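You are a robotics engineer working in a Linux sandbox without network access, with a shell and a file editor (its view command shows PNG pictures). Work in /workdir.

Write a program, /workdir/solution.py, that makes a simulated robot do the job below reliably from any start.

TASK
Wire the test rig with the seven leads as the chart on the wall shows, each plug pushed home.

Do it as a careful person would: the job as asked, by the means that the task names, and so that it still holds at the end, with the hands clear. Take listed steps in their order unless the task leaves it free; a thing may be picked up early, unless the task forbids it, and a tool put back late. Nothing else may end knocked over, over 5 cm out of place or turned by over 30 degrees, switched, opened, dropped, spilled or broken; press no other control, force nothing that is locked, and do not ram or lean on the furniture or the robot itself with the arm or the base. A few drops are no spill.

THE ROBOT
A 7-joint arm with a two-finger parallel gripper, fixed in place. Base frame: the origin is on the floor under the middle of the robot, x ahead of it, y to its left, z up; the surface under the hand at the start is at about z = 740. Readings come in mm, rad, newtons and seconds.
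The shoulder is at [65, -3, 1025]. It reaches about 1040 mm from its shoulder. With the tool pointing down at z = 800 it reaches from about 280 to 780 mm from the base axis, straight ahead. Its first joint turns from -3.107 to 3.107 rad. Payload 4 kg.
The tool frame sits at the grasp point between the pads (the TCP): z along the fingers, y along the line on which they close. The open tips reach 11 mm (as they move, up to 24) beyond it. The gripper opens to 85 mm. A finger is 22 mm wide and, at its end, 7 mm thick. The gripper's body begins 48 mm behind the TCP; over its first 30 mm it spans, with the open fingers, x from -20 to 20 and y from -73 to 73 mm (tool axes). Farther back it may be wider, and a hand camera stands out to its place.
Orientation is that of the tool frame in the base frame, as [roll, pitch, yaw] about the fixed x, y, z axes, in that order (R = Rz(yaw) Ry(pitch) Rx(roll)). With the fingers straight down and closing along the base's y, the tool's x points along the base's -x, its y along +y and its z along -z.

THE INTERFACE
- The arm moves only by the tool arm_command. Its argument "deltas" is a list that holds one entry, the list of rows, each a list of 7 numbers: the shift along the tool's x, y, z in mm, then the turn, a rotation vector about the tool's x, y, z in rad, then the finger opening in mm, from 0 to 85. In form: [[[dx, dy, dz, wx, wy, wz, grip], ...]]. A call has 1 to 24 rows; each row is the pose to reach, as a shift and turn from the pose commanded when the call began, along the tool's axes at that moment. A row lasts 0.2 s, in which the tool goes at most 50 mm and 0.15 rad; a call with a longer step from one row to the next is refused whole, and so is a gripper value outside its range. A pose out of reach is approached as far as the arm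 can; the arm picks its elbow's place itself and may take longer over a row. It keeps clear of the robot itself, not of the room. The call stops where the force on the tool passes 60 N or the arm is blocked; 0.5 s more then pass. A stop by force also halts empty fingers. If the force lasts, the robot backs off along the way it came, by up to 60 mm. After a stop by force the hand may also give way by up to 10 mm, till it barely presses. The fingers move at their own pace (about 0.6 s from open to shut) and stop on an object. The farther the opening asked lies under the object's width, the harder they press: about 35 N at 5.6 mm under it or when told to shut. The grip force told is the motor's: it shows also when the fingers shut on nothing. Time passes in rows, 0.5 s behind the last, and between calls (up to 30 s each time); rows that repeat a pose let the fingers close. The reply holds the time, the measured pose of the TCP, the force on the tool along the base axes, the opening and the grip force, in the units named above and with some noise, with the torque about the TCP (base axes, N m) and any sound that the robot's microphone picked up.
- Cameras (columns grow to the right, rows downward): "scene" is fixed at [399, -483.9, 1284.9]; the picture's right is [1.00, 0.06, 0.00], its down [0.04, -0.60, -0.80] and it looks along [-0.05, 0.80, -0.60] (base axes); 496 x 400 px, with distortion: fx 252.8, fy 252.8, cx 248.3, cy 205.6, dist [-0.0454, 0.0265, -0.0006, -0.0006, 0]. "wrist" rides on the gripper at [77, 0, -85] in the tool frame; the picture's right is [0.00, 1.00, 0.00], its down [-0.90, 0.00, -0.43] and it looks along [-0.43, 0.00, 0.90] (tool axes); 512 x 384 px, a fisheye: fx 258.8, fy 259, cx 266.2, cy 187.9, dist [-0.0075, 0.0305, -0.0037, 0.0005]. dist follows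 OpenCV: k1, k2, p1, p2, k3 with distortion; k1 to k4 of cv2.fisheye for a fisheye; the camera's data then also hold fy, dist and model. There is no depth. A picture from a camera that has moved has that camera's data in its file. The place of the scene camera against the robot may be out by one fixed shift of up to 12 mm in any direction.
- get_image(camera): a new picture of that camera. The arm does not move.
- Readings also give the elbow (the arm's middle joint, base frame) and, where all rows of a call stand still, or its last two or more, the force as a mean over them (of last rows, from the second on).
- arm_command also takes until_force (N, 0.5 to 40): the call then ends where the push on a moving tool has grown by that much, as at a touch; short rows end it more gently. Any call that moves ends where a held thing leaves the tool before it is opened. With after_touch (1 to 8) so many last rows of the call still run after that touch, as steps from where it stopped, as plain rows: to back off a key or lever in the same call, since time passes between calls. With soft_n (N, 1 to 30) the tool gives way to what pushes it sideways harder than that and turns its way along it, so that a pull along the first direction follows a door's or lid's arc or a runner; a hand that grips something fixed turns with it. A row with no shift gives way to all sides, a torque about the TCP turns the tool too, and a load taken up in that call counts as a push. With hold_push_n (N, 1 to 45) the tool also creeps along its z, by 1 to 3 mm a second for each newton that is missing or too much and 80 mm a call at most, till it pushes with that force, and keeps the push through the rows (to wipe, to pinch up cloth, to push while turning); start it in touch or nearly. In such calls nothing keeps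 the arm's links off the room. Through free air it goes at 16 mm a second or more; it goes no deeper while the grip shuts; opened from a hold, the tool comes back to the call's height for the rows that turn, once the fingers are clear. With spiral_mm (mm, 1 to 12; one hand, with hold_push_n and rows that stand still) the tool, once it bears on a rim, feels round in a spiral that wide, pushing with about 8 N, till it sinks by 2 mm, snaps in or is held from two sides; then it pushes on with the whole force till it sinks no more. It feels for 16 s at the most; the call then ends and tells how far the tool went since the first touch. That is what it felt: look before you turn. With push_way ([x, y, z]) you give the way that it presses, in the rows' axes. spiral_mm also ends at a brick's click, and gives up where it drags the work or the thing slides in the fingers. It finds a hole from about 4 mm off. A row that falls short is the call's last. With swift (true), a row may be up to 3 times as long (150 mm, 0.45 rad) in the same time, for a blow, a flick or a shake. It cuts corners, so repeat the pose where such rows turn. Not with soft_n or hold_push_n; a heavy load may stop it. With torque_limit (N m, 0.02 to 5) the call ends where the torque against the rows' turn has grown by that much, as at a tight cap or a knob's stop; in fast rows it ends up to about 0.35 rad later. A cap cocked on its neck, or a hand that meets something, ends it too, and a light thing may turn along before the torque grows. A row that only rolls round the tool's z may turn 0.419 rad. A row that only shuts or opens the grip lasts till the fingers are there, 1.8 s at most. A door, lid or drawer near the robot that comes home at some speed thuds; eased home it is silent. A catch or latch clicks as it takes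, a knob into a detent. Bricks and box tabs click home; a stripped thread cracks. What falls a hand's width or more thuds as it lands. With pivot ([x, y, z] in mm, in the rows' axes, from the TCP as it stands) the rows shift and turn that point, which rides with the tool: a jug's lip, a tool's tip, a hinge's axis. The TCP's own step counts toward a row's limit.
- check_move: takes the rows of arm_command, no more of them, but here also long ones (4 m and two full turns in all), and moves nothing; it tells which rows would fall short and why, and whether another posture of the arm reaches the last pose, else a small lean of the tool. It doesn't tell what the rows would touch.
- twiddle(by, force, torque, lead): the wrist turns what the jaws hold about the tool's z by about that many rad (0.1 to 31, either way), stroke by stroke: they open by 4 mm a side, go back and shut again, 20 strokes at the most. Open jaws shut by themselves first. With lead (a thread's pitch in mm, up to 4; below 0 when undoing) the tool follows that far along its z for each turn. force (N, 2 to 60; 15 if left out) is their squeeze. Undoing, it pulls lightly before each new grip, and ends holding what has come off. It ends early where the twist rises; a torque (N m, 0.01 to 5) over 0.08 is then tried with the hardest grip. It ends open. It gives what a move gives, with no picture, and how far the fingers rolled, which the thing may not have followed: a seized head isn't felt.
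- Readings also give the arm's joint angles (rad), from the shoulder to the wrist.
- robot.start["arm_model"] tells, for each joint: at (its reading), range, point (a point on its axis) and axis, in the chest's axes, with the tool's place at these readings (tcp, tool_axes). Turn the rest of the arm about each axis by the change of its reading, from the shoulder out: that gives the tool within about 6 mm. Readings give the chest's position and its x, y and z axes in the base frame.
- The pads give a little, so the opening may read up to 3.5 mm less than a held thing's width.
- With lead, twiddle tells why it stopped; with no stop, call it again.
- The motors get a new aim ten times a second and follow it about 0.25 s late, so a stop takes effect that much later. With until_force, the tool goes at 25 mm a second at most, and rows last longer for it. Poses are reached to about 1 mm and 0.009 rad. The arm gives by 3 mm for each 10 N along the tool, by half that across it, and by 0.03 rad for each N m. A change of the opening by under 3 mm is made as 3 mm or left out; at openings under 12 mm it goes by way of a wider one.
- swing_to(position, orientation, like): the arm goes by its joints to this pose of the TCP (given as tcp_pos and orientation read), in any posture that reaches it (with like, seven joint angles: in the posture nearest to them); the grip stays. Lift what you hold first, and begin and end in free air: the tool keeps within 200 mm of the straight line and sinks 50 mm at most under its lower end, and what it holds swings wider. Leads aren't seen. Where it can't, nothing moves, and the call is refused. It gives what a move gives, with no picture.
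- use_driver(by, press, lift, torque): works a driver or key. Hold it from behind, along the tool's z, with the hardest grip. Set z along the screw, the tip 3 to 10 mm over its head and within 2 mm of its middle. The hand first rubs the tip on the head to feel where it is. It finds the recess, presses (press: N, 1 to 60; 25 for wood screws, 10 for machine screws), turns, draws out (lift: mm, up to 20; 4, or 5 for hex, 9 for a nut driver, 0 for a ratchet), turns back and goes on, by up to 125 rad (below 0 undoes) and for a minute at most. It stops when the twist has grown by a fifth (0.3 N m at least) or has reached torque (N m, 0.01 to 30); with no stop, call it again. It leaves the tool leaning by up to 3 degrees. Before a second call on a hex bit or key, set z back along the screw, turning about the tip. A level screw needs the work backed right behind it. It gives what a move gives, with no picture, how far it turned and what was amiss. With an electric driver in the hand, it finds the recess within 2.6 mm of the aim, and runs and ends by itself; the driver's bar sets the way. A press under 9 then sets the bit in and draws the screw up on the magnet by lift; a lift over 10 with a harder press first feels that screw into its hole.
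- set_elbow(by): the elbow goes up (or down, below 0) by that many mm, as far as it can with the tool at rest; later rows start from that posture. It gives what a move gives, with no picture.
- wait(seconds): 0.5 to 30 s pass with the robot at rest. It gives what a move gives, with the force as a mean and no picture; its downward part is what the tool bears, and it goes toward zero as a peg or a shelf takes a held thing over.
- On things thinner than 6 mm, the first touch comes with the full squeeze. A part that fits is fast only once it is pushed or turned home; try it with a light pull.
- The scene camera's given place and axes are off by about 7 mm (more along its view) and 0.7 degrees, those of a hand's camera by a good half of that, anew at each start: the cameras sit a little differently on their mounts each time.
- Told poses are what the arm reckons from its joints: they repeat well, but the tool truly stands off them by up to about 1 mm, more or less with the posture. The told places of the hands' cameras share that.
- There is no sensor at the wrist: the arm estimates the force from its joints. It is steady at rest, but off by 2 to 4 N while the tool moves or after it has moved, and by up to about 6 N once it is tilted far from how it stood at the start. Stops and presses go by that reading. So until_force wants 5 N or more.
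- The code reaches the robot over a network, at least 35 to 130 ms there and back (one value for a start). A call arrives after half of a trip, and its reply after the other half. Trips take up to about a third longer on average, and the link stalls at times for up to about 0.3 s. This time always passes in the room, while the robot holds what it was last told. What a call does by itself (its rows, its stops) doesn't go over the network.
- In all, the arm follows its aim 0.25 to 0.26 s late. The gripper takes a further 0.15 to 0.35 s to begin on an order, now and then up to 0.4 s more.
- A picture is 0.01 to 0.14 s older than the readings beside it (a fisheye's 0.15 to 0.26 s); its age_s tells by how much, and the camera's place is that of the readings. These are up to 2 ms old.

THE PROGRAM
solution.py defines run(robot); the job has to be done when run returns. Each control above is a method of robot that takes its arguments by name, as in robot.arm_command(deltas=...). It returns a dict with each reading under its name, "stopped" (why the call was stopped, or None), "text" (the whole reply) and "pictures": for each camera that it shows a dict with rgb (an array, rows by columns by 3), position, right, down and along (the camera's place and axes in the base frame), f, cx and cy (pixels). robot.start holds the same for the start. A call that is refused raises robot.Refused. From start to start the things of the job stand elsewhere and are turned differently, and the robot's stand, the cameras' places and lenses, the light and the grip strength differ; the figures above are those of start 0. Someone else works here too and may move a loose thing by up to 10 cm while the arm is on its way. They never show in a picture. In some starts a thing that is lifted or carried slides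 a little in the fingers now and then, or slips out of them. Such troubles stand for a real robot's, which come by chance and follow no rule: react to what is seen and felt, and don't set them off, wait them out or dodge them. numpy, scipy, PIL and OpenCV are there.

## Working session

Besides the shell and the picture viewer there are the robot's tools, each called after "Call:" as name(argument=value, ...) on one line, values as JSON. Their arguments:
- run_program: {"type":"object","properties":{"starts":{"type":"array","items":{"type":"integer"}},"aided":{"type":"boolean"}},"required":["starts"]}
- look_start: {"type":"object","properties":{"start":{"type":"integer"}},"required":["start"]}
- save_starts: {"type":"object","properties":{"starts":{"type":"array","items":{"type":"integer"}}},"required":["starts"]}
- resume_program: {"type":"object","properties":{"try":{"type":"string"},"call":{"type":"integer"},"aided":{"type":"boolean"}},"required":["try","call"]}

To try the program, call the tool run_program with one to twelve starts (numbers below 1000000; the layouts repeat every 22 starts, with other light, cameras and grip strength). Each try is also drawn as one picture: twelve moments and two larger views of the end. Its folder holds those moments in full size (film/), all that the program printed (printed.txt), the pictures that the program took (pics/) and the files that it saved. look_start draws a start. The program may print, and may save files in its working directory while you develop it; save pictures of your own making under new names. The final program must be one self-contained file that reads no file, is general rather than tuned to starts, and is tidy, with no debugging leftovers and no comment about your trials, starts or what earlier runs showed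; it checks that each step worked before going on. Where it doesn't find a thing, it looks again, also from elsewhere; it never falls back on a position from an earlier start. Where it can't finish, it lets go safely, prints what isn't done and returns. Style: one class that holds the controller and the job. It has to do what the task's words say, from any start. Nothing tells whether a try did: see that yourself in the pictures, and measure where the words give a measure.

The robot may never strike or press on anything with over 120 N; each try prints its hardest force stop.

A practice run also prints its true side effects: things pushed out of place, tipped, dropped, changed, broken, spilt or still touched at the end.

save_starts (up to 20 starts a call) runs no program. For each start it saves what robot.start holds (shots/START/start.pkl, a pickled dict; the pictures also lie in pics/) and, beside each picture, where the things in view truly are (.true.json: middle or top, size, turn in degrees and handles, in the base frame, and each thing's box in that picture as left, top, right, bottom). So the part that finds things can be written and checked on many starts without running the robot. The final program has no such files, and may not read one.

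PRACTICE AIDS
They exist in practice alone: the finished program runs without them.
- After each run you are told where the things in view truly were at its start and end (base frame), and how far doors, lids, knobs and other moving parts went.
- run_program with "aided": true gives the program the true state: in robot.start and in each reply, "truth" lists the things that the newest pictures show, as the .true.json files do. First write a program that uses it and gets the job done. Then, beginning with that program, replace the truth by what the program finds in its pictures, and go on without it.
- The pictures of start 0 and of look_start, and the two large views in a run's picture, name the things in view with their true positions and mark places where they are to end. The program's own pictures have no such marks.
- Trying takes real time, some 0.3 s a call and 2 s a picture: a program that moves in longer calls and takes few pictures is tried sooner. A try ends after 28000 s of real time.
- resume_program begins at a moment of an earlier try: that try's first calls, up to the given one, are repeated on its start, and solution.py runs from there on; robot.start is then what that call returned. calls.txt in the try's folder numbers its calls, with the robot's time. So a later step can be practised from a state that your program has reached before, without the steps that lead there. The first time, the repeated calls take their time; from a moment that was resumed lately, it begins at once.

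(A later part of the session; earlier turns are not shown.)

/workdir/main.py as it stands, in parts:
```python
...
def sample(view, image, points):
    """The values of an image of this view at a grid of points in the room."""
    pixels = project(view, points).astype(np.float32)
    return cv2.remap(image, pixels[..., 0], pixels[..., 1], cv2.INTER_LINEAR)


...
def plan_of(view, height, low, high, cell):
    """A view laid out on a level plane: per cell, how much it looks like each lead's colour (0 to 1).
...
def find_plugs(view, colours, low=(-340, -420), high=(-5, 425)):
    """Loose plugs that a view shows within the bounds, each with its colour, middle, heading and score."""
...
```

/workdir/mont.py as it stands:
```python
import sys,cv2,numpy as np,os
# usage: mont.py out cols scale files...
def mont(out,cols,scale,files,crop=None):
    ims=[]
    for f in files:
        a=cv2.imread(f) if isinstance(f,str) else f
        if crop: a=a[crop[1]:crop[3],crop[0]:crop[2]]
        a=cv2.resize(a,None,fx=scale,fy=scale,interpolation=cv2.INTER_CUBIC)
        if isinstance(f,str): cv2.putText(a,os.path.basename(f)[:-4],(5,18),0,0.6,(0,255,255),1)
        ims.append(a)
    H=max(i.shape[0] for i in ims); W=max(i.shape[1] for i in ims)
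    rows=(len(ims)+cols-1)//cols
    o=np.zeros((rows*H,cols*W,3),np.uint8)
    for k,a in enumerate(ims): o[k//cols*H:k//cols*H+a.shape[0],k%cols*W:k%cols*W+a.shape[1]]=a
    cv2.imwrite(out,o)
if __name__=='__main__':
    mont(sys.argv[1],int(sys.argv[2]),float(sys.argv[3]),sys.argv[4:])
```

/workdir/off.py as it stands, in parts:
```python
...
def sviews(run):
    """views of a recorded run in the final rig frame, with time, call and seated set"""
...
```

```bash
cd /workdir && cat src/d_plugs.py
```

```text
# ---------------------------------------------------------------- finding the leads

def disc(size):
    return cv2.getStructuringElement(cv2.MORPH_ELLIPSE, (int(size) | 1,) * 2)


def level_grid(height, low, high, cell):
    return grid(height * UP, ahead(0), ahead(np.pi / 2), steps(low[0], high[0], cell), steps(low[1], high[1], cell))


def plan_of(view, height, low, high, cell):
    """A view laid out on a level plane: per cell, how much it looks like each lead's colour (0 to 1).

    Colours are judged against the table's wood, so that the light and the camera's cast drop out.
    """
    tones = np.log(cv2.GaussianBlur(view.rgb.astype(np.float32), (0, 0), 0.6) + 8)
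    table = level_grid(TABLE_Z, *np.transpose([TABLE_X, TABLE_Y]), 4)
    wood = np.median(sample(view, tones, table)[in_sight(view, table)], axis=0)
    points = level_grid(height, low, high, cell)
    known = in_sight(view, points) & (points[..., 0] < -2)
    tones = sample(view, tones, points) - wood
    a, b = tones[..., 0] - tones[..., 1], tones[..., 1] - tones[..., 2]
    light = np.minimum(tones.max(-1), 0.3)
    dark, ridge, dull = (cv2.morphologyEx(image, cv2.MORPH_BLACKHAT, disc(size / cell))
                         for image, size in ((light, 36), (light, 12), (np.minimum(tones[..., 0], 0.3), 36)))
    layers = np.stack([ramp(a, 0.15, 0.6), ramp(b, 0.17, 0.55) * ramp(a, -0.25, -0.1),
                       ramp(-b, 0.3, 0.65) * ramp(a, 0.25, 0.05) * ramp(-a - b, 0.5, 0.8),
                       ramp(-a, 0.2, 0.6) * ramp(b, -0.15, 0.05)], -1) * ramp(dark, 1.0, 0.55)[..., None]
    matt, glossy = ramp(dark, 0.08, 0.3) * ramp(-a - b, 0.05, 0.25), ramp(dull, 0.1, 0.3) * ramp(-a - b, 0.25, 0.4)
    black = np.max([matt, glossy, ramp(ridge, 0.22, 0.5)], axis=0)
    black *= ramp(cv2.dilate(layers.max(-1), disc(3 / cell)), 0.7, 0.2)
    sooty = ramp(dark, 0.4, 0.65) * ramp(ridge, 0.25, 0.45) * ramp(-a - b, 0.05, 0.25) * ramp(np.hypot(a + 0.25, b + 0.35), 0.65, 0.45)
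    x, y, _ = np.moveaxis(view.place + (points - view.place) * (view.place[2] - TABLE_Z) / (view.place[2] - height), -1, 0)
    on_table = (x > TABLE_X[0]) & (y > TABLE_Y[0]) & (y < TABLE_Y[1])
    layers = np.dstack([layers, black * on_table]) * known[..., None]
    return SimpleNamespace(layers=layers.astype(np.float32), sooty=(sooty * known * on_table).astype(np.float32), known=known, on_table=on_table,
                           points=points, low=points[0, 0, :2], cell=cell, eye=view.place)


def lookup(plan, image, spots):
    """The values of an image of a plan at these spots (x, y)."""
    cells = np.moveaxis((spots - plan.low) / plan.cell, -1, 0)
    return ndimage.map_coordinates(image, cells, order=1)


def bulk(plan, image):
    """What is too thick for a cable in an image of a plan."""
    return cv2.morphologyEx(image, cv2.MORPH_OPEN, disc(9 / plan.cell))


def hanging_height(x):
    """How high above the table the cable of a seated plug runs."""
    return np.interp(x, [-185, -125, -50], [3.0, 20.0, 38.0])


def as_hanging(plan, image):
    """Where the things in an image of a plan really are if they are cables that hang from seated plugs."""
    x, _, z = np.moveaxis(plan.points, -1, 0)
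    scale = (plan.eye[2] - z) / (plan.eye[2] - TABLE_Z - hanging_height(x))
    return lookup(plan, image, (plan.eye + (plan.points - plan.eye) * scale[..., None])[..., :2])


def around(poses, offsets):
    """Spots at (along, across) offsets from each of the poses (x, y, heading)."""
    along, across = np.transpose(offsets)
    x, y, heading = np.moveaxis(poses, -1, 0)[..., None]
    return np.stack([x + along * np.cos(heading) - across * np.sin(heading),
                     y + along * np.sin(heading) + across * np.cos(heading)], -1)


def pairs(first, second):
    return [(a, b) for a in first for b in second]


def lattice(centre, *ranges):
    return centre + np.stack(np.meshgrid(*ranges, indexing="ij"), -1).reshape(-1, len(ranges))


def plug_scores(plan, colour, poses):
    """How well a plug fits at each pose: a body of its colour, a cable behind it and neither beside nor ahead."""
    width, _, tip = PLUGS[colour]
    own = plan.layers[..., COLOURS.index(colour)]
    unknown = ~plan.known | (~plan.on_table & (colour == "black"))
    covered = np.maximum(own, np.maximum(0.7 * plan.layers.max(-1), 0.4 * unknown))

    def mean(image, along, across):
        return lookup(plan, image, around(poses, pairs(along, across))).mean(-1)

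    stripes = [mean(covered, steps(-12, 12, 4), [side * (width / 2 - 2.5)]) for side in (-1, 0, 1)]
    body = np.sqrt(np.min(stripes, axis=0) * np.mean(stripes, axis=0))
    tail = np.max([mean(covered, steps(-19, -40, -3.5), [side]) for side in (-1.5, 0, 1.5)], axis=0)
    flanks = [mean(own, steps(-12, 12, 6), [side * (width / 2 + 4)]) for side in (-1, 1)]
    shoulders = mean(own, (-21, -26), np.array([-1, 1]) * max(width / 2 - 1, 7))
    nose = mean(own, np.array([19, 23, 27]) + (tip if colour == "black" else 0), (-4, 0, 4))
    return body * (1 + 0.5 * tail) - 0.45 * np.minimum(*flanks) - 0.15 * np.maximum(*flanks) - 0.4 * shoulders - 0.4 * nose


def find_plugs(view, colours, low=(-340, -420), high=(-5, 425)):
    """Loose plugs that a view shows within the bounds, each with its colour, middle, heading and score."""
    plan = plan_of(view, TABLE_Z + 8, np.array(low) - 45, np.array(high) + 45, 1.5)
    plugs = []
    for colour in colours:
        mass = cv2.GaussianBlur(plan.layers[..., COLOURS.index(colour)], (0, 0), 3.5)
        peaks = np.argwhere((mass == cv2.dilate(mass, np.ones((7, 7), np.uint8))) & (mass > 0.42))
        peaks = sorted(peaks, key=lambda peak: -mass[tuple(peak)])[:40]
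        for spot in plan.low + plan.cell * np.reshape(peaks, (-1, 2)):
            if (spot < low).any() or (spot > high).any():
                continue
            coarse = lattice([*spot, 0], steps(-9, 9, 3), steps(-9, 9, 3), rad(np.arange(0, 360, 15)))
            promise = plug_scores(plan, colour, coarse)
            while promise.max() > 0.5:
                poses = lattice(coarse[promise.argmax()], steps(-3, 3, 1), steps(-3, 3, 1), rad(steps(-12, 12, 3)))
                scores = plug_scores(plan, colour, poses)
                best = poses[scores.argmax()]
                plugs.append(SimpleNamespace(colour=colour, spot=best[:2], heading=wrap(best[2]), score=scores.max(), view=view))
                promise[overlaps(plugs[-1], coarse[:, :2])] = 0
    return distinct([plug for plug in plugs if plug.score > 0.6])


def overlaps(plug, spots):
    """Whether another plug of its kind at each of these spots would stand on this one."""
    along, across = abs((spots - plug.spot) @ turned(plug.heading)[:2, :2]).T
    return (along < 24) & (across < 0.7 * PLUGS[plug.colour][0])


def distinct(plugs):
    """The plugs, best first, without those that stand on a better one."""
    kept = []
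    for plug in sorted(plugs, key=lambda plug: -plug.score):
        if not any(other.colour == plug.colour and overlaps(other, plug.spot) for other in kept):
            kept.append(plug)
    return kept


def same_plug(plug, other):
    return (plug.colour == other.colour and overlaps(plug, other.spot) and np.linalg.norm(plug.spot - other.spot) < 15
            and abs(wrap(plug.heading - other.heading)) < 0.5)


def refine(plug):
    """Fits the edges of the plug's body in its view, which should be from close above."""
    width, height, _ = PLUGS[plug.colour]
    plan = plan_of(plug.view, TABLE_Z + height - 2, plug.spot - 45, plug.spot + 45, 0.6)
    own = plan.layers[..., COLOURS.index(plug.colour)]

    def rim(out):
        corners = np.array([-1, 1]) * (width / 2 - 2)
        return pairs(steps(-12, 12, 2), np.array([-1, 1]) * (width / 2 + out)) + 3 * pairs(np.array([-1, 1]) * (BODY / 2 + out), corners)

    best = np.array([*plug.spot, plug.heading])
    for shifts, turns in ((steps(-4, 4, 0.8), rad(steps(-9, 9, 3))), (steps(-0.8, 0.8, 0.2), rad(steps(-2, 2, 1)))):
        poses = lattice(best, shifts, shifts, turns)
        contrast = sum(np.sign(-out) * lookup(plan, own, around(poses, rim(out))).mean(-1) for out in (-2, -0.5, 1, 2.5))
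        best = poses[contrast.argmax()]
    plug.spot, plug.heading = best[:2], wrap(best[2])
    return plug


def cable_evidence(views, colour, hanging=False):
    """A plan of the table that tells where a cable of this colour may run, also under others or out of sight."""
    plans = [plan_of(view, TABLE_Z + 4, (-420, -500), (0, 520), 1.5) for view in views]
    own = [ramp(plan.layers[..., COLOURS.index(colour)], 0.05, 0.5) for plan in plans]
    own = [image * (1 - bulk(plan, plan.layers[..., COLOURS.index(colour)])) for plan, image in zip(plans, own)]
    own = np.max(own + [as_hanging(plan, image) for plan, image in zip(plans, own) if hanging], axis=0)
    hidden = np.max([cv2.dilate(plan.layers.max(-1), disc(3)) for plan in plans], axis=0)
    unseen = ~np.any([plan.known & plan.on_table for plan in plans], axis=0)
    plans[0].cable = cv2.GaussianBlur(np.maximum(own, 0.5 * np.maximum(hidden, unseen)).astype(np.float32), (0, 0), 0.8)
    return plans[0]


def trace(plan, start, ends, length=1.15 * CABLE):
    """Follows a cable from a plug (x, y, heading).

    Returns the cost and the route to each of the other plugs, and last those of the best route with an open end.
    """
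    bends = np.array([-0.45, -0.28, -0.14, -0.05, 0, 0.05, 0.14, 0.28, 0.45])
    boots = around(np.array([start, *ends]), [(-24, 0)])[:, 0]
    routes = np.array([[boots[0] + side * ahead(start[2] + np.pi / 2)[:2]] for side in (-3, 0, 3)])
    headings, costs = np.full(3, start[2] + np.pi), np.zeros(3)
    best = [(np.inf, None)] * len(ends)
    for count in range(1, int(length / STRIDE)):
        parents = np.repeat(np.arange(len(costs)), len(bends))
        turns = np.tile(bends, len(costs))
        headings = headings[parents] + turns
        spots = routes[parents, -1] + STRIDE * np.column_stack([np.cos(headings), np.sin(headings)])
        costs = costs[parents] + 1 - lookup(plan, plan.cable, spots) + 2.5 * turns ** 2
        order = costs.argsort()
        cells = np.round(np.column_stack([spots / 3, headings / 0.2])[order]) @ [1e6, 1e3, 1]
        keep = order[np.sort(np.unique(cells, return_index=True)[1])[:900]]
        routes = np.concatenate([routes[parents[keep]], spots[keep, None]], axis=1)
        headings, costs = headings[keep], costs[keep]
        for k, (boot, end) in enumerate(zip(boots[1:], ends)):
            total = costs + 0.4 * np.linalg.norm(routes[:, -1] - boot, axis=1) + 3 * wrap(headings - end[2]) ** 2
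            total += 0.15 * max(abs(count * STRIDE - CABLE) - 20, 0)
            if total.min() < best[k][0]:
                best[k] = (total.min(), routes[total.argmin()])
    return [*best, (costs[0], routes[0])]


def join_costs(plan, ends):
    """How poorly each two of these plugs (x, y, heading) suit as the ends of one lead."""
    costs = np.array([[cost for cost, _ in trace(plan, end, ends)[:-1]] for end in ends])
    np.fill_diagonal(costs, np.inf)
    return np.minimum(costs, costs.T) + [[0.03 * np.linalg.norm((a - b)[:2]) + 2 * abs(wrap(a[2] - b[2])) for a in ends] for b in ends]


def standoff(view, socket, colour):
    """How far the plug in a socket stands out from its seat, in a view from above; infinite if none shows."""
    width, height, _ = PLUGS[colour]
    along, across = steps(-46, -14, 0.5), steps(-width / 2 - 7, width / 2 + 7, 0.5)
    level = socket + np.copysign(height / 2, view.place[0] + BODY) * UP
    strength = tint(sample(view, view.rgb.astype(np.float32), grid(level, ahead(0), ahead(np.pi / 2), along, across)), colour)
    body = np.percentile(strength[along > -27][:, abs(across) < width / 2 - 2], 25)
    ground = np.median(strength[:, abs(across) > width / 2 + 3])
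    if body - ground < 0.2:
        return np.inf
    breadth = ramp(strength, ground, body)[:, abs(across) < width / 2 + 2].sum(1)
    widening = np.maximum(ndimage.gaussian_filter1d(breadth, 2.4, order=1), 0)
    near = abs(along - along[(widening * (along < -26)).argmax()]) < 2.1
    return -BODY - np.average(along[near], weights=widening[near] ** 2 + 1e-9)
```

```bash
cd /workdir && cat src/e_plan.py src/b_rig.py; cat t43.py t42.py; cat build.py ed.py
```

```text
# ---------------------------------------------------------------- planning

def where(plug):
    return np.array([*plug.spot, plug.heading])


def fingertip_pose(spot, heading, tilt, above):
    """The hand's pose with its fingertips' front corners over the spot and their rear ones `above` the table."""
    corner = np.append(spot, TABLE_Z + above + 2 * FINGER_HALF * np.sin(tilt))
    return pose(corner - hand_axes(heading, tilt) @ [FINGER_HALF, 0, FINGER_END], heading, tilt)


def grip_pose(plug, tilt, back=6.0, aside=0.0):
    """The hand's pose for a grip that leaves `back` of the plug's body free in front of the fingers."""
    spot = around(where(plug), [(BODY / 2 - back, aside)])[0]
    return fingertip_pose(spot, plug.heading, tilt, np.interp(tilt, rad([25, 35]), [5.5, 2.0]))


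def surroundings(plug, seated):
    """A plan of the plug's view with its cable's route, the other things on the table and the cables that hang."""
    width, _, tip = PLUGS[plug.colour]
    plan = cable_evidence([plug.view], plug.colour)
    plan.route = trace(plan, where(plug), [], 160)[-1][1]
    itself = np.zeros(plan.cable.shape, np.uint8)
    body, boot = (around(where(plug), box(along, (-half, half), (0,))[:, :2])
                  for along, half in (((-BODY / 2 - 3, BODY / 2 + tip + 2), width / 2 + 4), ((-32, 0), 6)))
    body, boot, route = (np.round((spots - plan.low)[:, ::-1] / plan.cell).astype(np.int32) for spots in (body, boot, plan.route))
    for corners in (body, boot):
        cv2.fillConvexPoly(itself, cv2.convexHull(corners), 1)
    cv2.polylines(itself, [route], False, 1, round(8 / plan.cell))
    layers = ramp(plan.layers, 0.3, 0.8) * (1 - itself[..., None] * np.isin(COLOURS, [plug.colour, "black"]))
    if plug.colour != "black":
        layers[..., -1] = np.maximum(layers[..., -1], cv2.morphologyEx(plan.sooty, cv2.MORPH_CLOSE, disc(3)))
    plan.others = layers.max(-1).astype(np.float32)
    plan.bulky = bulk(plan, ramp(plan.layers.max(-1), 0.3, 0.8)) * (1 - itself)
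    plan.foreign = ramp(cv2.dilate(plan.layers[..., COLOURS.index(plug.colour)], disc(3)), 0.3, 0.1)
    x, y, _ = np.moveaxis(plan.points, -1, 0)
    plan.hanging, aloft = np.zeros_like(plan.others), np.zeros(layers.shape, bool)
    for socket in seated:
        aside, layer = abs(y - SOCKET_Y[socket]), COLOURS.index(SOCKET_COLOURS[socket])
        cables = ramp(as_hanging(plan, layers[..., layer]), 0.4, 1.0)
        plan.hanging = np.max([plan.hanging, cables * (aside < -x) * ramp(hanging_height(x), 4, 9), (aside < 2.5) & (x > -58)], axis=0)
        aloft[..., layer] |= (aside < 15 - x) & (x > -150)
    plan.lying = (layers * ~aloft).max(-1).astype(np.float32)
    return plan


def covered(plan, image, poses, along, across):
    """The area that an image of the plan covers within a rectangle at each of the poses."""
    offsets = pairs(np.arange(*along, 1.5) + 0.75, np.arange(*across, 1.5) + 0.75)
    return 1.5 ** 2 * lookup(plan, image, around(poses, offsets)).sum(-1)


def grips(plug, tilt, plan):
    """Ways to grip the plug at this tilt, each with how much other plugs and cables beside, across or above it are in the way.

    A cable that hangs high enough is pushed aside by shut fingers that come down at an `entry` next to it.
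    """
    width, height, _ = PLUGS[plug.colour]
    headroom = hanging_height(plug.spot[0] - 10)
    lean = max(headroom - 8, 0) * np.tan(tilt)
    entries = pairs((-18, 0, 15), steps(-24, 24, 8)) if headroom > height + 2 + 2 * FINGER_HALF * np.sin(tilt) else []

    def area(image, along, across):
        return covered(plan, image, where(plug), along, across)

    found = []
    for back in (6, 10, 14):
        along = BODY / 2 - back + np.array([-26, 2])
        overhead = along - [lean, 0]
        detours = [(0.4 + area(plan.hanging, overhead + entry[0], entry[1] + np.array([-13, 13])) / 30 + 0.005 * np.hypot(*entry), entry)
                   for entry in entries]
        for margin in (14, 9, 5):
            for aside in steps(-margin / 2 + 2.5, margin / 2 - 2.5, 2.25):
                across = aside + np.array([-1, 1]) * (width / 2 + margin / 2 + 9)
                beside, under = (area(image, along, across) / (400 if tilt < rad(30) else 80)
                                 + area(image, np.maximum(along, -BODY / 2), (3 - width / 2, width / 2 - 3)) / 15
                                 for image in (plan.others, plan.lying))
                crowded = area(plan.bulky, along, across) / 60
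                ways = [(crowded + beside + area(plan.hanging, overhead, across + [-2, 2]) / 45, None)]
                ways += [(area(np.minimum(plan.bulky, plan.lying), along, across) / 60 + under + cost, entry) for cost, entry in sorted(detours)[:3]]
                found += [SimpleNamespace(tilt=tilt, back=back, aside=aside, opening=width + margin, entry=entry, blocked=blocked,
                                          cost=blocked + 0.01 * (back - margin + abs(aside))) for blocked, entry in ways]
    return found


def detour(plug, grip):
    """The poses, just higher than the plug, at which shut fingers come down and then open; none for a plain grip."""
    if grip.entry is None:
        return []
    hover = fingertip_pose(around(where(plug), [(BODY / 2 - grip.back, grip.aside)])[0], plug.heading, grip.tilt, PLUGS[plug.colour][1] + 2)
    return [shifted(hover, turned(plug.heading)[:, :2] @ grip.entry), hover]


def pinches(plan):
    """Places (x, y, heading) at which to pinch the plug's cable, first those that are free and near the plug."""
    forward = plan.route[:-4] - plan.route[4:]
    places = np.column_stack([plan.route[2:-2], np.arctan2(forward[:, 1], forward[:, 0])])
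    costs = (covered(plan, plan.others, places, (-14, 14), (-18, 18)) / 100
             + covered(plan, plan.hanging, places, (-20, 15), (-22, 22)) / 40
             + covered(plan, plan.foreign, places, (-7.5, 7.5), (-0.75, 0.75)) / 6
             + 3 * lookup(plan, 1.0 - plan.on_table, places[:, :2]) + 0.03 * np.arange(len(places)))
    return places[costs.argsort()]


def free_place(plug, plan, pinch, back):
    """Where to lay a plug that is first drawn `back` by its cable: in the open, and not across a hanging cable."""
    spots = lattice(plug.spot, steps(-130, 130, 5), steps(-120, 120, 5))
    distance = np.linalg.norm(spots - plug.spot, axis=1)
    clutter = plan.others + 2 * plan.hanging + 0.3 * ~(plan.known & plan.on_table)
    costs = 6 * lookup(plan, cv2.GaussianBlur(clutter.astype(np.float32), (0, 0), 15 / plan.cell), spots - 5 * ahead(plug.heading)[:2])
    costs += 2 * ramp(spots[:, 0], -95, -45) + 3 * ramp(spots[:, 0], -180, -290) + 4 * ramp(abs(spots[:, 1]), 330, 400)
    costs += 0.004 * distance + ramp(distance, 35, 15)
    snags = cv2.dilate(np.maximum(plan.hanging, plan.bulky), disc(15 / plan.cell))
    for start in (plug.spot, pinch):
        costs += lookup(plan, snags, np.linspace(start + back, start + spots - plug.spot, 12)).max(0)
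    return spots[costs.argmin()]


def hanging_route(socket, other):
    """Roughly where the lead between two sockets will come to lie."""
    first, second = SOCKET_Y[socket], SOCKET_Y[other]
    apex = -37 - 0.5 * np.sqrt((CABLE - 30) ** 2 - (first - second) ** 2)
    middle, side = (first + second) / 2, np.copysign(17, first - second)
    corners = np.array([[-15, first], [-60, first], [apex, middle + side], [apex, middle - side], [-60, second], [-15, second]])
    return np.linspace(corners[:-1], corners[1:], 15).reshape(-1, 2)


def burial(spot, routes):
    """How badly cables on these routes would cover a plug at this spot; it is worst under a seated plug."""
    return (1 + ramp(spot[0], -75, -45)) * sum(ramp(np.linalg.norm(route - spot, axis=1).min(), 45, 12) for route in routes)


def lead_order(leads, routes):
    """The order of the leads in which the finished ones cover the fewest plugs that are still loose."""
    covers = [[sum(burial(plug.spot, [route]) for plug, _ in lead) for lead in leads] for route in routes]
    return min(permutations(range(len(leads))), key=lambda order: sum(covers[i][j] for i, j in combinations(order, 2)))


def trouble(first, second, routes):
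    """The trouble to expect if a lead's ends, each a plug and its socket, are done in this order.

    While the first plug is carried, the second follows a little and swings outward.
    """
    (plug, socket), (other, _) = first, second
    outward = (other.spot - plug.spot) / np.linalg.norm(other.spot - plug.spot)
    dragged = other.spot + [-0.25 * (plug.spot[0] + BODY / 2), 0] + 20 * outward
    boot = np.array([-41, SOCKET_Y[socket]])
    leg = np.vstack([[-15, boot[1]], np.linspace(boot, around(where(plug), [(-190, 0)])[0], 20)])
    return (burial(plug.spot, routes) + burial(dragged, [*routes, leg])
            + 3 * ramp(abs(dragged[1]), 330, 390) + ramp(dragged[0], -75, -30))


# ---------------------------------------------------------------- finding the rig

def search_rig(view):
    """Looks for the row of coloured plates. Returns its heading, its middle and how well it fits."""
    a, b, _ = np.moveaxis(chroma(view.rgb), -1, 0)
    layers = {"red": ramp(a, 0.32, 0.52), "yellow": ramp(b, 0.45, 0.65) * ramp(a, -0.15, 0.05),
              "blue": ramp(b, -0.08, -0.28) * ramp(a, 0.05, -0.15), "green": ramp(a, -0.08, -0.28) * ramp(b, 0.1, 0.3)}
    cell = 5.0
    span = steps(-1000, 1000, cell)
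    points = grid(SOCKET_Z * UP, ahead(0), ahead(np.pi / 2), span, span)
    plan = sample(view, np.stack(list(layers.values()), -1), points)
    plan = cv2.GaussianBlur(plan, (0, 0), 1.2)
    best = (0.0, np.zeros(3), 0.0)
    for heading in rad(np.arange(-180, 180, 1.0)):
        places = grid(SOCKET_Z * UP, ahead(heading), ahead(heading + np.pi / 2), steps(400, 850, cell), steps(-850, 850, cell))
        cells = ((places - span[0]) / cell).astype(np.float32)
        row = cv2.remap(plan, cells[..., 1], cells[..., 0], cv2.INTER_LINEAR)
        spots = np.sqrt(np.maximum(row - np.maximum(np.roll(row, 5, 1), np.roll(row, -5, 1)), 0) + 0.02) - np.sqrt(0.02)
        score = sum(np.roll(spots[..., list(layers).index(colour)], -round(y / cell), 1)
                    for colour, y in zip(SOCKET_COLOURS, SOCKET_Y) if colour in layers)
        if score.max() > best[2]:
            best = (heading, places.reshape(-1, 3)[score.argmax()], score.max())
    return best


def find_plate(view, centre, colour, reach):
    """Pixels of the four corners of the plate that is within `reach` of `centre`, or None."""
    sight = centre - view.place
    if sight[0] < 0.4 * np.linalg.norm(sight) or np.linalg.norm(sight) > 400:
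        return None
    if not in_sight(view, centre + PLATE_CORNERS[None] * [0, *PLATE + 2 * reach]).all():
        return None
    cell = 0.5
    across, up = (steps(-half - reach - 6, half + reach + 6, cell) for half in PLATE / 2)
    rgb = sample(view, view.rgb.astype(np.float32), grid(centre, ahead(np.pi / 2), UP, across, up))
    strength = tint(rgb, colour)
    size = np.round(PLATE / cell).astype(int)
    contrast = ndimage.uniform_filter(strength, size) - ndimage.uniform_filter(strength, size + 8)
    contrast[(abs(across) > reach)[:, None] | (abs(up) > reach)] = -1
    middle = np.unravel_index(contrast.argmax(), contrast.shape)
    if contrast.max() < 0.03:
        return None
    smooth = cv2.GaussianBlur(rgb, (0, 0), 1.0)
    edges = []
    for axis, places in enumerate((across, up)):
        band = np.arange(-size[1 - axis] // 2 + 6, size[1 - axis] // 2 - 5) + middle[1 - axis]
        slope = np.linalg.norm(np.gradient(smooth.take(band, 1 - axis).mean(1 - axis), axis=0), axis=1)
        for side in (-1, 1):
            first = middle[axis] + side * size[axis] // 2 - 5
            peak = first + slope[first:first + 11].argmax()
            before, at, after = slope[peak - 1:peak + 2]
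            edges.append(places[peak] + cell * np.clip((after - before) / (4 * at - 2 * before - 2 * after + 1e-9), -1, 1))
    if abs(np.diff(edges)[::2] - PLATE).max() > 3:
        return None
    return project(view, centre + np.array([[0, y, z] for y in edges[:2] for z in edges[2:]]))


def fit_rig(views):
    """Fits the sockets and the camera's mounting error to the plates in the views.

    Returns the mounting error, the rig's origin and heading, the sockets in that frame,
    how often each was seen and the typical misfit in pixels.
    """
    count = len(SOCKET_Y)
    spread = np.r_[[5.0] * 3, [0.01] * 3, 50, 50, 0.1, 0.3, 1, 1, [0.5] * count, [0.4] * count]

    def sockets_of(x):
        return np.column_stack([x[12:12 + count], SOCKET_Y + x[12 + count:], np.full(count, SOCKET_Z + x[9])])

    def placed(x, points):
        return points @ turned(x[8]).T + [x[6], x[7], 0]

    def misfits(x):
        outlines = placed(x, sockets_of(x)[:, None] + PLATE_CORNERS * [0, *PLATE + x[10:12]])
        errors = []
        for view, found in zip(views, plates):
            mount(view, x[:6])
            errors += [(project(view, outlines[list(found)]) - list(found.values())).ravel()] if found else []
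        return np.concatenate([*errors, 0.5 * x / spread])

    x = np.zeros(len(spread))
    for reach in (14, 6, 3):
        plates = []
        for view in views:
            mount(view, x[:6])
            found = {k: find_plate(view, centre, SOCKET_COLOURS[k], reach) for k, centre in enumerate(placed(x, sockets_of(x)))}
            plates.append({k: pixels for k, pixels in found.items() if pixels is not None})
        fit = least_squares(misfits, x, x_scale=spread, loss="soft_l1", f_scale=0.4, max_nfev=20)
        x = fit.x
    return SimpleNamespace(mount_error=x[:6], origin=np.array([x[6], x[7], 0]), heading=x[8], sockets=sockets_of(x),
                           seen=np.array([sum(k in found for found in plates) for k in range(count)]),
                           misfit=np.median(abs(fit.fun)))


from t42 import *
def held_y(view,front,colour):
    w,h,tip=PLUGS[colour]; across=steps(-16,16,0.25); along=steps(-5,-1.5,0.5)
    c=view.tcp+view.tool@front
    rgb=sample(view,view.rgb.astype(np.float32),grid(c+h/2*UP,ahead(np.pi/2),ahead(0),across,along))
    d=np.linalg.norm(ndimage.gaussian_filter1d(np.log(rgb+8).mean(1),2.5,order=1,axis=0),axis=1); n=int(w/0.25)
    sc=np.minimum(d[:-n],d[n:])+0.5*(d[:-n]+d[n:]); y=across[:-n]+w/2; sc[abs(y)>4]=-9
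    return c[1]+y[sc.argmax()],y[sc.argmax()]
for run in sorted(sum([glob.glob('runs/'+p) for p in sys.argv[1:]],[])):
    V=sviews(run); L=open(run+'/say.txt').read().split('\n'); out=[]; hs=[]
    for i,l in enumerate(L):
        if '== socket' in l: sock=int(l.split()[3])
        if ' gripped' in l:
            front=np.array(re.search(r'\[(.*)\]',l)[1].split(),float)
            j=i+1
            while j<len(L) and '  push' not in L[j] and 'survey' not in L[j]: j+=1
            if j>=len(L) or '  push' not in L[j]: continue
            v=[v for v in V if v.t<int(L[j].split()[0])][-1]; off='none'
            while '  push' in L[j] or 'halted' in L[j]:
                if 'snap' in L[j]: off=re.search(r'push \((.*?)\)',L[j])[1].replace(' ','')
                j+=1
            y,q,_=plate_y(v,v.sockets[sock],SOCKET_COLOURS[sock]); hy,h=held_y(v,front,SOCKET_COLOURS[sock]); hs.append(h)
            out.append('%d:%.1f%s%s'%(sock,y-h,'?' if q<0.1 else '','' if off=='0,0,0' else '['+off+']'))
    print(run[5:],'held %.1f+-%.1f'%(np.median(hs),np.std(hs)),*out)
# lateral place of the socket's plate in the picture taken before each insertion, against the offer that worked
from off import *
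import re
np.set_printoptions(linewidth=200,suppress=True,precision=1)
def plate_y(view,centre,colour):
    across,up=steps(-30,30,0.25),steps(-7,9,1.0)
    rgb=sample(view,view.rgb.astype(np.float32),grid(centre,ahead(np.pi/2),UP,across,up))
    s=tint(rgb,colour).mean(1); d=ndimage.gaussian_filter1d(s,3,order=1); n=int(PLATE[0]/0.25)
    sc=d[:-n]-d[n:]; c=across[:-n]+PLATE[0]/2; sc[abs(c)>7]=-9
    return c[sc.argmax()],sc.max()*4,rgb
if __name__=='__main__':
  for run in sorted(sum([glob.glob('runs/'+p) for p in sys.argv[1:]],[])):
    V=sviews(run); L=open(run+'/say.txt').read().split('\n'); out=[]
    for i,l in enumerate(L):
        if '== socket' in l: sock=int(l.split()[3])
        if ' gripped' in l:
            j=i+1
            while j<len(L) and '  push' not in L[j] and 'survey' not in L[j]: j+=1
            if j>=len(L) or '  push' not in L[j]: continue
            v=[v for v in V if v.t<int(L[j].split()[0])][-1]; off='none'
            while '  push' in L[j] or 'halted' in L[j]:
                if 'snap' in L[j]: off=re.search(r'push \((.*?)\)',L[j])[1].replace(' ','')
                j+=1
            y,q,_=plate_y(v,v.sockets[sock],SOCKET_COLOURS[sock])
            out.append('%d:%.1f%s%s'%(sock,y,'?' if q<0.1 else '','' if off=='0,0,0' else '['+off+']'))
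    print(run[5:],*out)
import glob,sys,re,pickle
code=''.join(open(f).read() for f in sorted(glob.glob('/workdir/src/[a-z]_*.py')))
open('/workdir/main.py','w').write(code)
REC='''

class _Rec:
    def __init__(s, r):
        s.r = r; s.start = r.start; s.Refused = r.Refused; s.log = [('start', {}, s.lean(r.start))]; s.w = None
    def lean(s, rep):
        rep = dict(rep)
        if rep.get('pictures'):
            rep['pictures'] = {c: {k: v for k, v in p.items() if k != 'rgb'} for c, p in rep['pictures'].items()}
        w = getattr(s, '__dict__').get('w')
        if w is not None:
            rep['state'] = dict(origin=w.origin.tolist(), frame=w.frame.tolist(), mount_error=w.mount_error.tolist(),
                                sockets=None if w.sockets is None else w.sockets.tolist(), links=w.links, seated=sorted(w.seated), opening=float(w.opening))
        return rep
    def __getattr__(s, name):
        def call(**kw):
            try:
                rep = getattr(s.r, name)(**kw)
            except s.Refused as e:
                s.log.append((name, kw, str(e))); raise
            s.log.append((name, kw, s.lean(rep)))
            return rep
        return call


_STATE = %s
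def run(robot):
    import pickle
    import sys
    rec = _Rec(robot)
    out, sys.stdout = sys.stdout, open('say.txt', 'w')
    try:
        w = rec.w = Wiring(rec)
        if _STATE:
            for k, v in _STATE.items():
                setattr(w, k, set(v) if k == 'seated' else v if k in ('links', 'opening') else np.array(v))
            w.resync()
            w.find_rig = w.find_links = lambda: None
        %s
    finally:
        pickle.dump(rec.log, open('log.pkl', 'wb'))
        sys.stdout.close(); sys.stdout = out
        print(''.join([l[:100].rstrip() + chr(10) for l in open('say.txt') if not l[0].isdigit()][-4:]))
'''
state=None; act='w.work()'
if 'resume' in sys.argv:
    i=sys.argv.index('resume'); log=pickle.load(open(sys.argv[i+1]+'/log.pkl','rb')); state=log[int(sys.argv[i+2])][2]['state']
    print(state['seated'])
if 'act' in sys.argv:
    act=open(sys.argv[sys.argv.index('act')+1]).read().replace('\n','\n        ')
if 'final' in sys.argv:
    code=re.sub(r'    def say\(self, \*words\):\n.*\n\n','',code)
    code=re.sub(r'^ *self\.say\(.*\n','',code,flags=re.M)
    code=re.sub(r'^.*# DEV\n','',code,flags=re.M)
    open('/workdir/solution.py','w').write(code)
else:
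    open('/workdir/solution.py','w').write(code+REC%(repr(state),act))
def sub(path, old, new):
    s=open(path).read()
    assert s.count(old)==1,(path,old,s.count(old))
    open(path,'w').write(s.replace(old,new))
def span(path, first, last, new):
    s=open(path).read(); i=s.index(first); j=s.index(last,i+1) if last else len(s)
    open(path,'w').write(s[:i]+new+s[j:])
A,B,C,D,E,Z=['/workdir/src/'+n+'.py' for n in ('a_base','b_rig','c_chart','d_plugs','e_plan','z_ctrl')]
```

```bash
cd /workdir && python3 brief.py 760 990 runs/018_start35 | cut -c1-220; python3 pics.py x0.95 018_start35 770 830; cat pics.py off.py
```

```text
##### runs/018_start35

774 sv2 S11 bla t20 | not there
800 sv7 LOW bla(-127,-399,-9,0.7) S11 bla t20 | not there
840 sv7 LOW bla(-158,-398,-11,0.7) S11 bla t20 | not there
875 sv7 LOW bla(-149,-399,-171,0.7) S11 bla tNone
884 sv2 S11 bla t20 | not there
916 sv7 LOW bla(-116,-401,-14,0.7) S11 bla t20 | not there
964 sv7 LOW bla(-89,-317,-165,0.7) S11 bla tNone
972 sv2 S11 bla t20 (-32,-306,13) T35 b14/35/0.6 | entry (-18, np.float64(-24.0)) | missed 36.5 halt-56,-322,778:touch | shed [ -53. -312.  768.] 35 [-1. -3. -1.]
16
# pics.py run t0 t1 [run t0 t1 ...]: montage of wrist pictures between robot times
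from off import *
from mont import mont
ims=[]; a=sys.argv[1:]; scale=1.0; cols=4
if a[0][0]=='x': scale=float(a.pop(0)[1:]); cols=int(2000/(512*scale))
for run,t0,t1 in zip(a[::3],a[1::3],a[2::3]):
    t=0
    for i,(n,kw,r) in enumerate(records(glob.glob('runs/'+run)[0])):
        if isinstance(r,dict) and 'time' in r: t=r['time']
        if n=='get_image' and float(t0)<=t<=float(t1):
            im=r['pictures']['wrist']['rgb'][...,::-1].copy(); cv2.putText(im,'%s t%d c%d'%(run[-7:],t,i),(60,375),0,0.5,(0,255,255)); ims.append(im)
mont('v/a.png',cols,scale,ims); print(len(ims))
import sys,glob,pickle,cv2,time; sys.path.insert(0,'/workdir')
import main
from main import *
def records(run):
    log=pickle.load(open(run+'/log.pkl','rb'))
    files={c:sorted(glob.glob(f'{run}/pics/*_{c}.png'),key=lambda f:int(f.split('/')[-1].split('_')[0])) for c in('wrist','scene')}
    for n,kw,r in log:
        if isinstance(r,dict):
            for c,p in (r.get('pictures') or {}).items():
                f=files[c].pop(0); p['rgb']=cv2.imread(f)[...,::-1].copy(); p['file']=f
    return log
def views(run,origin=None,heading=None,err=None):
    log=records(run); w=Wiring(SimpleNamespace(start=log[0][2])); out=[]
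    if origin is not None: w.origin,w.frame=origin,turned(heading)
    if err is not None: w.mount_error=err
    for n,kw,r in log:
        if n=='get_image' or n=='start':
            if 'wrist' in r['pictures']:
                v=w.view_of(r['pictures']['wrist']); v.file=r['pictures']['wrist']['file']; out.append(v)
        elif isinstance(r,dict) and 'tcp_pos' in r: w.reading=r
    return out

def sviews(run):
    """views of a recorded run in the final rig frame, with time, call and seated set"""
    log=records(run); st=[r['state'] for n,kw,r in log if isinstance(r,dict) and 'state' in r][-1]
    w=Wiring(SimpleNamespace(start=log[0][2])); out=[]
    w.origin,w.frame,w.mount_error=np.array(st['origin']),np.array(st['frame']),np.array(st['mount_error'])
    for i,(n,kw,r) in enumerate(log):
        if n=='get_image':
            w.seated=set(r['state']['seated']); v=w.view_of(r['pictures']['wrist']); v.call=i; v.t=w.reading['time']; v.seated=r['state']['seated']; v.sockets=np.array(st['sockets']); out.append(v)
        elif isinstance(r,dict) and 'tcp_pos' in r: w.reading=r
    return out
```

View /workdir/v/a.png

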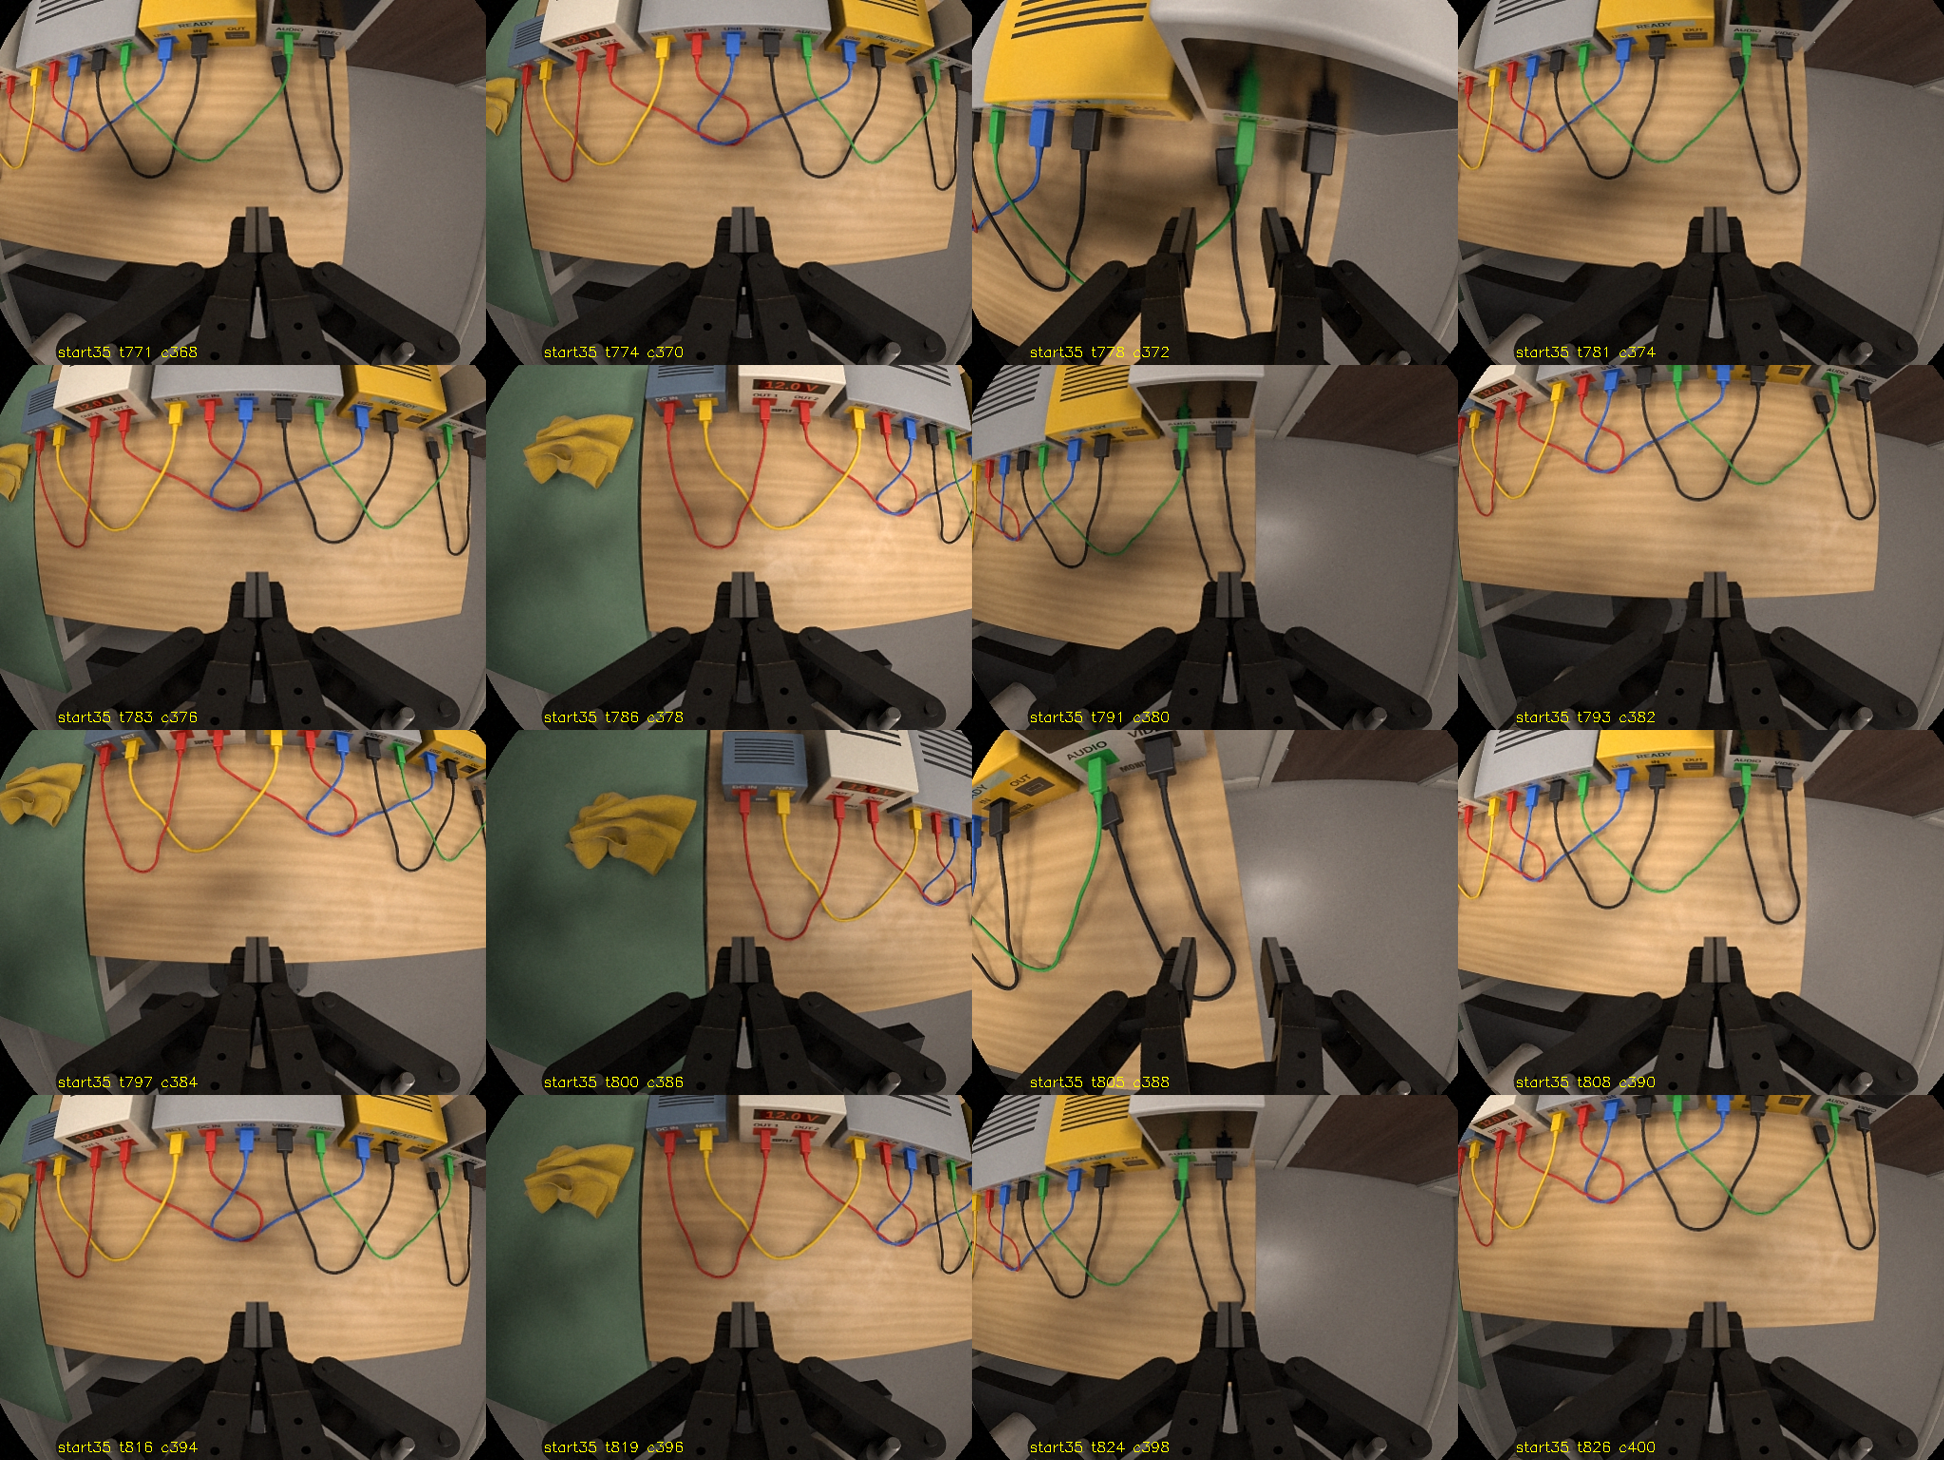

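```bash
cd /workdir && grep -n "survey" runs/018_start35/say.txt | tail -14; cat > t44.py <<'EOF'
from off import *
V=sviews('runs/018_start35')
for v in V:
    if 770<v.t<990:
        ps=find_plugs(v,['black'],(-70,-345),(-5,-270))
        print(round(v.t),v.place.round(),[(p.spot.round().tolist(),round(np.degrees(p.heading)),round(p.score,2)) for p in ps])
v=[v for v in V if 777<v.t<779][0]
plan=plan_of(v,748,np.array([-100,-380]),np.array([0,-240]),0.5)
rgb=sample(v,v.rgb,plan.points)
im=np.hstack([rgb[...,::-1],np.dstack([plan.layers[...,4],plan.layers[...,3],plan.known*0.3])*255]).astype(np.uint8)[::-1,::-1]
cv2.imwrite('v/a.png',cv2.resize(im,None,fx=2,fy=2))
EOF
python3 t44.py
```

```text
121:560 survey 1 red(-114,257,-48,1.4)
127:596 survey 1 red(-152,282,-72,1.5)
137:640 survey 1 gre(-68,-205,23,1.5) gre(-49,-249,23,1.5) bla(-70,-324,32,1.5) bla(-46,-366,29,1.5)
148:680 survey 1 gre(-67,-205,23,1.5)
160:728 survey 1 bla(-46,-367,27,1.5) bla(-71,-325,32,1.4)
173:774 survey 2 bla(-34,-305,6,1.4)
177:800 survey 7 bla(-127,-399,-9,0.7)
181:840 survey 7 bla(-158,-398,-11,0.7)
185:875 survey 7 bla(-149,-399,-171,0.7)
188:884 survey 2 bla(-33,-303,9,1.4)
192:916 survey 7 bla(-116,-401,-14,0.7)
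196:964 survey 7 bla(-89,-317,-165,0.7)
199:972 survey 2 bla(-33,-305,9,1.4)
209:1030 survey 1 bla(-94,-261,45,1.3)
772 [-160. -268. 1085.] [([-36.0, -309.0], 6, np.float64(0.85))]
774 [-160.    2. 1085.] [([-34.0, -305.0], 6, np.float64(1.42))]
778 [ -24. -302.  944.] [([-25.0, -302.0], 153, np.float64(0.79))]
781 [-160. -269. 1085.] [([-36.0, -309.0], 6, np.float64(0.87))]
784 [-1.600e+02  1.000e+00  1.086e+03] [([-35.0, -305.0], 6, np.float64(1.41))]
787 [-160.  272. 1085.] []
791 [-120. -369. 1085.] [([-36.0, -307.0], 9, np.float64(0.93))]
794 [-220. -134. 1085.] [([-33.0, -307.0], 6, np.float64(1.41))]
797 [-220.  137. 1085.] [([-37.0, -302.0], 15, np.float64(1.2))]
800 [-120.  372. 1085.] []
805 [-117. -400.  944.] [([-38.0, -310.0], 9, np.float64(1.11))]
808 [-160. -268. 1085.] [([-36.0, -309.0], 6, np.float64(0.88))]
816 [-159.    2. 1085.] [([-34.0, -305.0], 6, np.float64(1.42))]
819 [-160.  272. 1085.] []
824 [-120. -369. 1085.] []
826 [-220. -134. 1085.] [([-33.0, -307.0], 3, np.float64(1.42))]
838 [-219.  137. 1085.] [([-36.0, -303.0], 12, np.float64(1.27))]
840 [-120.  371. 1085.] []
846 [-148. -398.  944.] [([-39.0, -310.0], 12, np.float64(1.16))]
849 [-160. -269. 1085.] [([-32.0, -309.0], 9, np.float64(0.88))]
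851 [-1.600e+02  1.000e+00  1.085e+03] [([-34.0, -305.0], 12, np.float64(1.41))]
861 [-160.  271. 1085.] []
866 [-119. -368. 1085.] [([-36.0, -307.0], 9, np.float64(0.93))]
868 [-219. -133. 1085.] [([-33.0, -306.0], 6, np.float64(1.4))]
872 [-220.  137. 1085.] [([-36.0, -302.0], 12, np.float64(1.17))]
875 [-119.  372. 1085.] []
879 [ -89. -369. 1085.] []
881 [-159. -268. 1085.] [([-36.0, -309.0], 6, np.float64(0.88))]
884 [-160.    2. 1085.] [([-33.0, -304.0], 9, np.float64(1.41))]
887 [ -23. -301.  944.] [([-24.0, -302.0], 153, np.float64(0.82))]
890 [-160. -269. 1085.] [([-37.0, -309.0], 3, np.float64(0.9))]
893 [-160.    2. 1085.] [([-34.0, -304.0], 9, np.float64(1.42))]
903 [-159.  271. 1085.] []
907 [-119. -369. 1085.] []
910 [-219. -133. 1085.] [([-33.0, -307.0], 3, np.float64(1.43))]
913 [-220.  136. 1084.] [([-39.0, -301.0], 9, np.float64(1.11))]
916 [-119.  372. 1085.] []
922 [-106. -402.  944.] [([-36.0, -311.0], 9, np.float64(1.2))]
925 [-159. -269. 1084.] [([-36.0, -309.0], 6, np.float64(0.88))]
932 [-1.590e+02  1.000e+00  1.086e+03] [([-35.0, -305.0], 6, np.float64(1.41))]
936 [-159.  271. 1085.] []
940 [-120. -369. 1085.] []
943 [-220. -134. 1085.] [([-32.0, -307.0], 3, np.float64(1.43))]
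961 [-219.  136. 1085.] [([-36.0, -303.0], 12, np.float64(1.15))]
964 [-119.  372. 1085.] []
968 [ -90. -300. 1085.] [([-32.0, -306.0], 9, np.float64(0.77))]
970 [-159. -269. 1085.] [([-32.0, -309.0], 0, np.float64(0.89))]
972 [-160.    2. 1085.] [([-33.0, -305.0], 9, np.float64(1.42))]
976 [ -23. -302.  944.] [([-29.0, -304.0], 18, np.float64(0.85))]
985 [ -39. -315.  886.] [([-57.0, -314.0], 0, np.float64(1.08)), ([-23.0, -305.0], 27, np.float64(0.68))]
988 [ -43. -317.  892.] [([-31.0, -309.0], 9, np.float64(0.75))]
```

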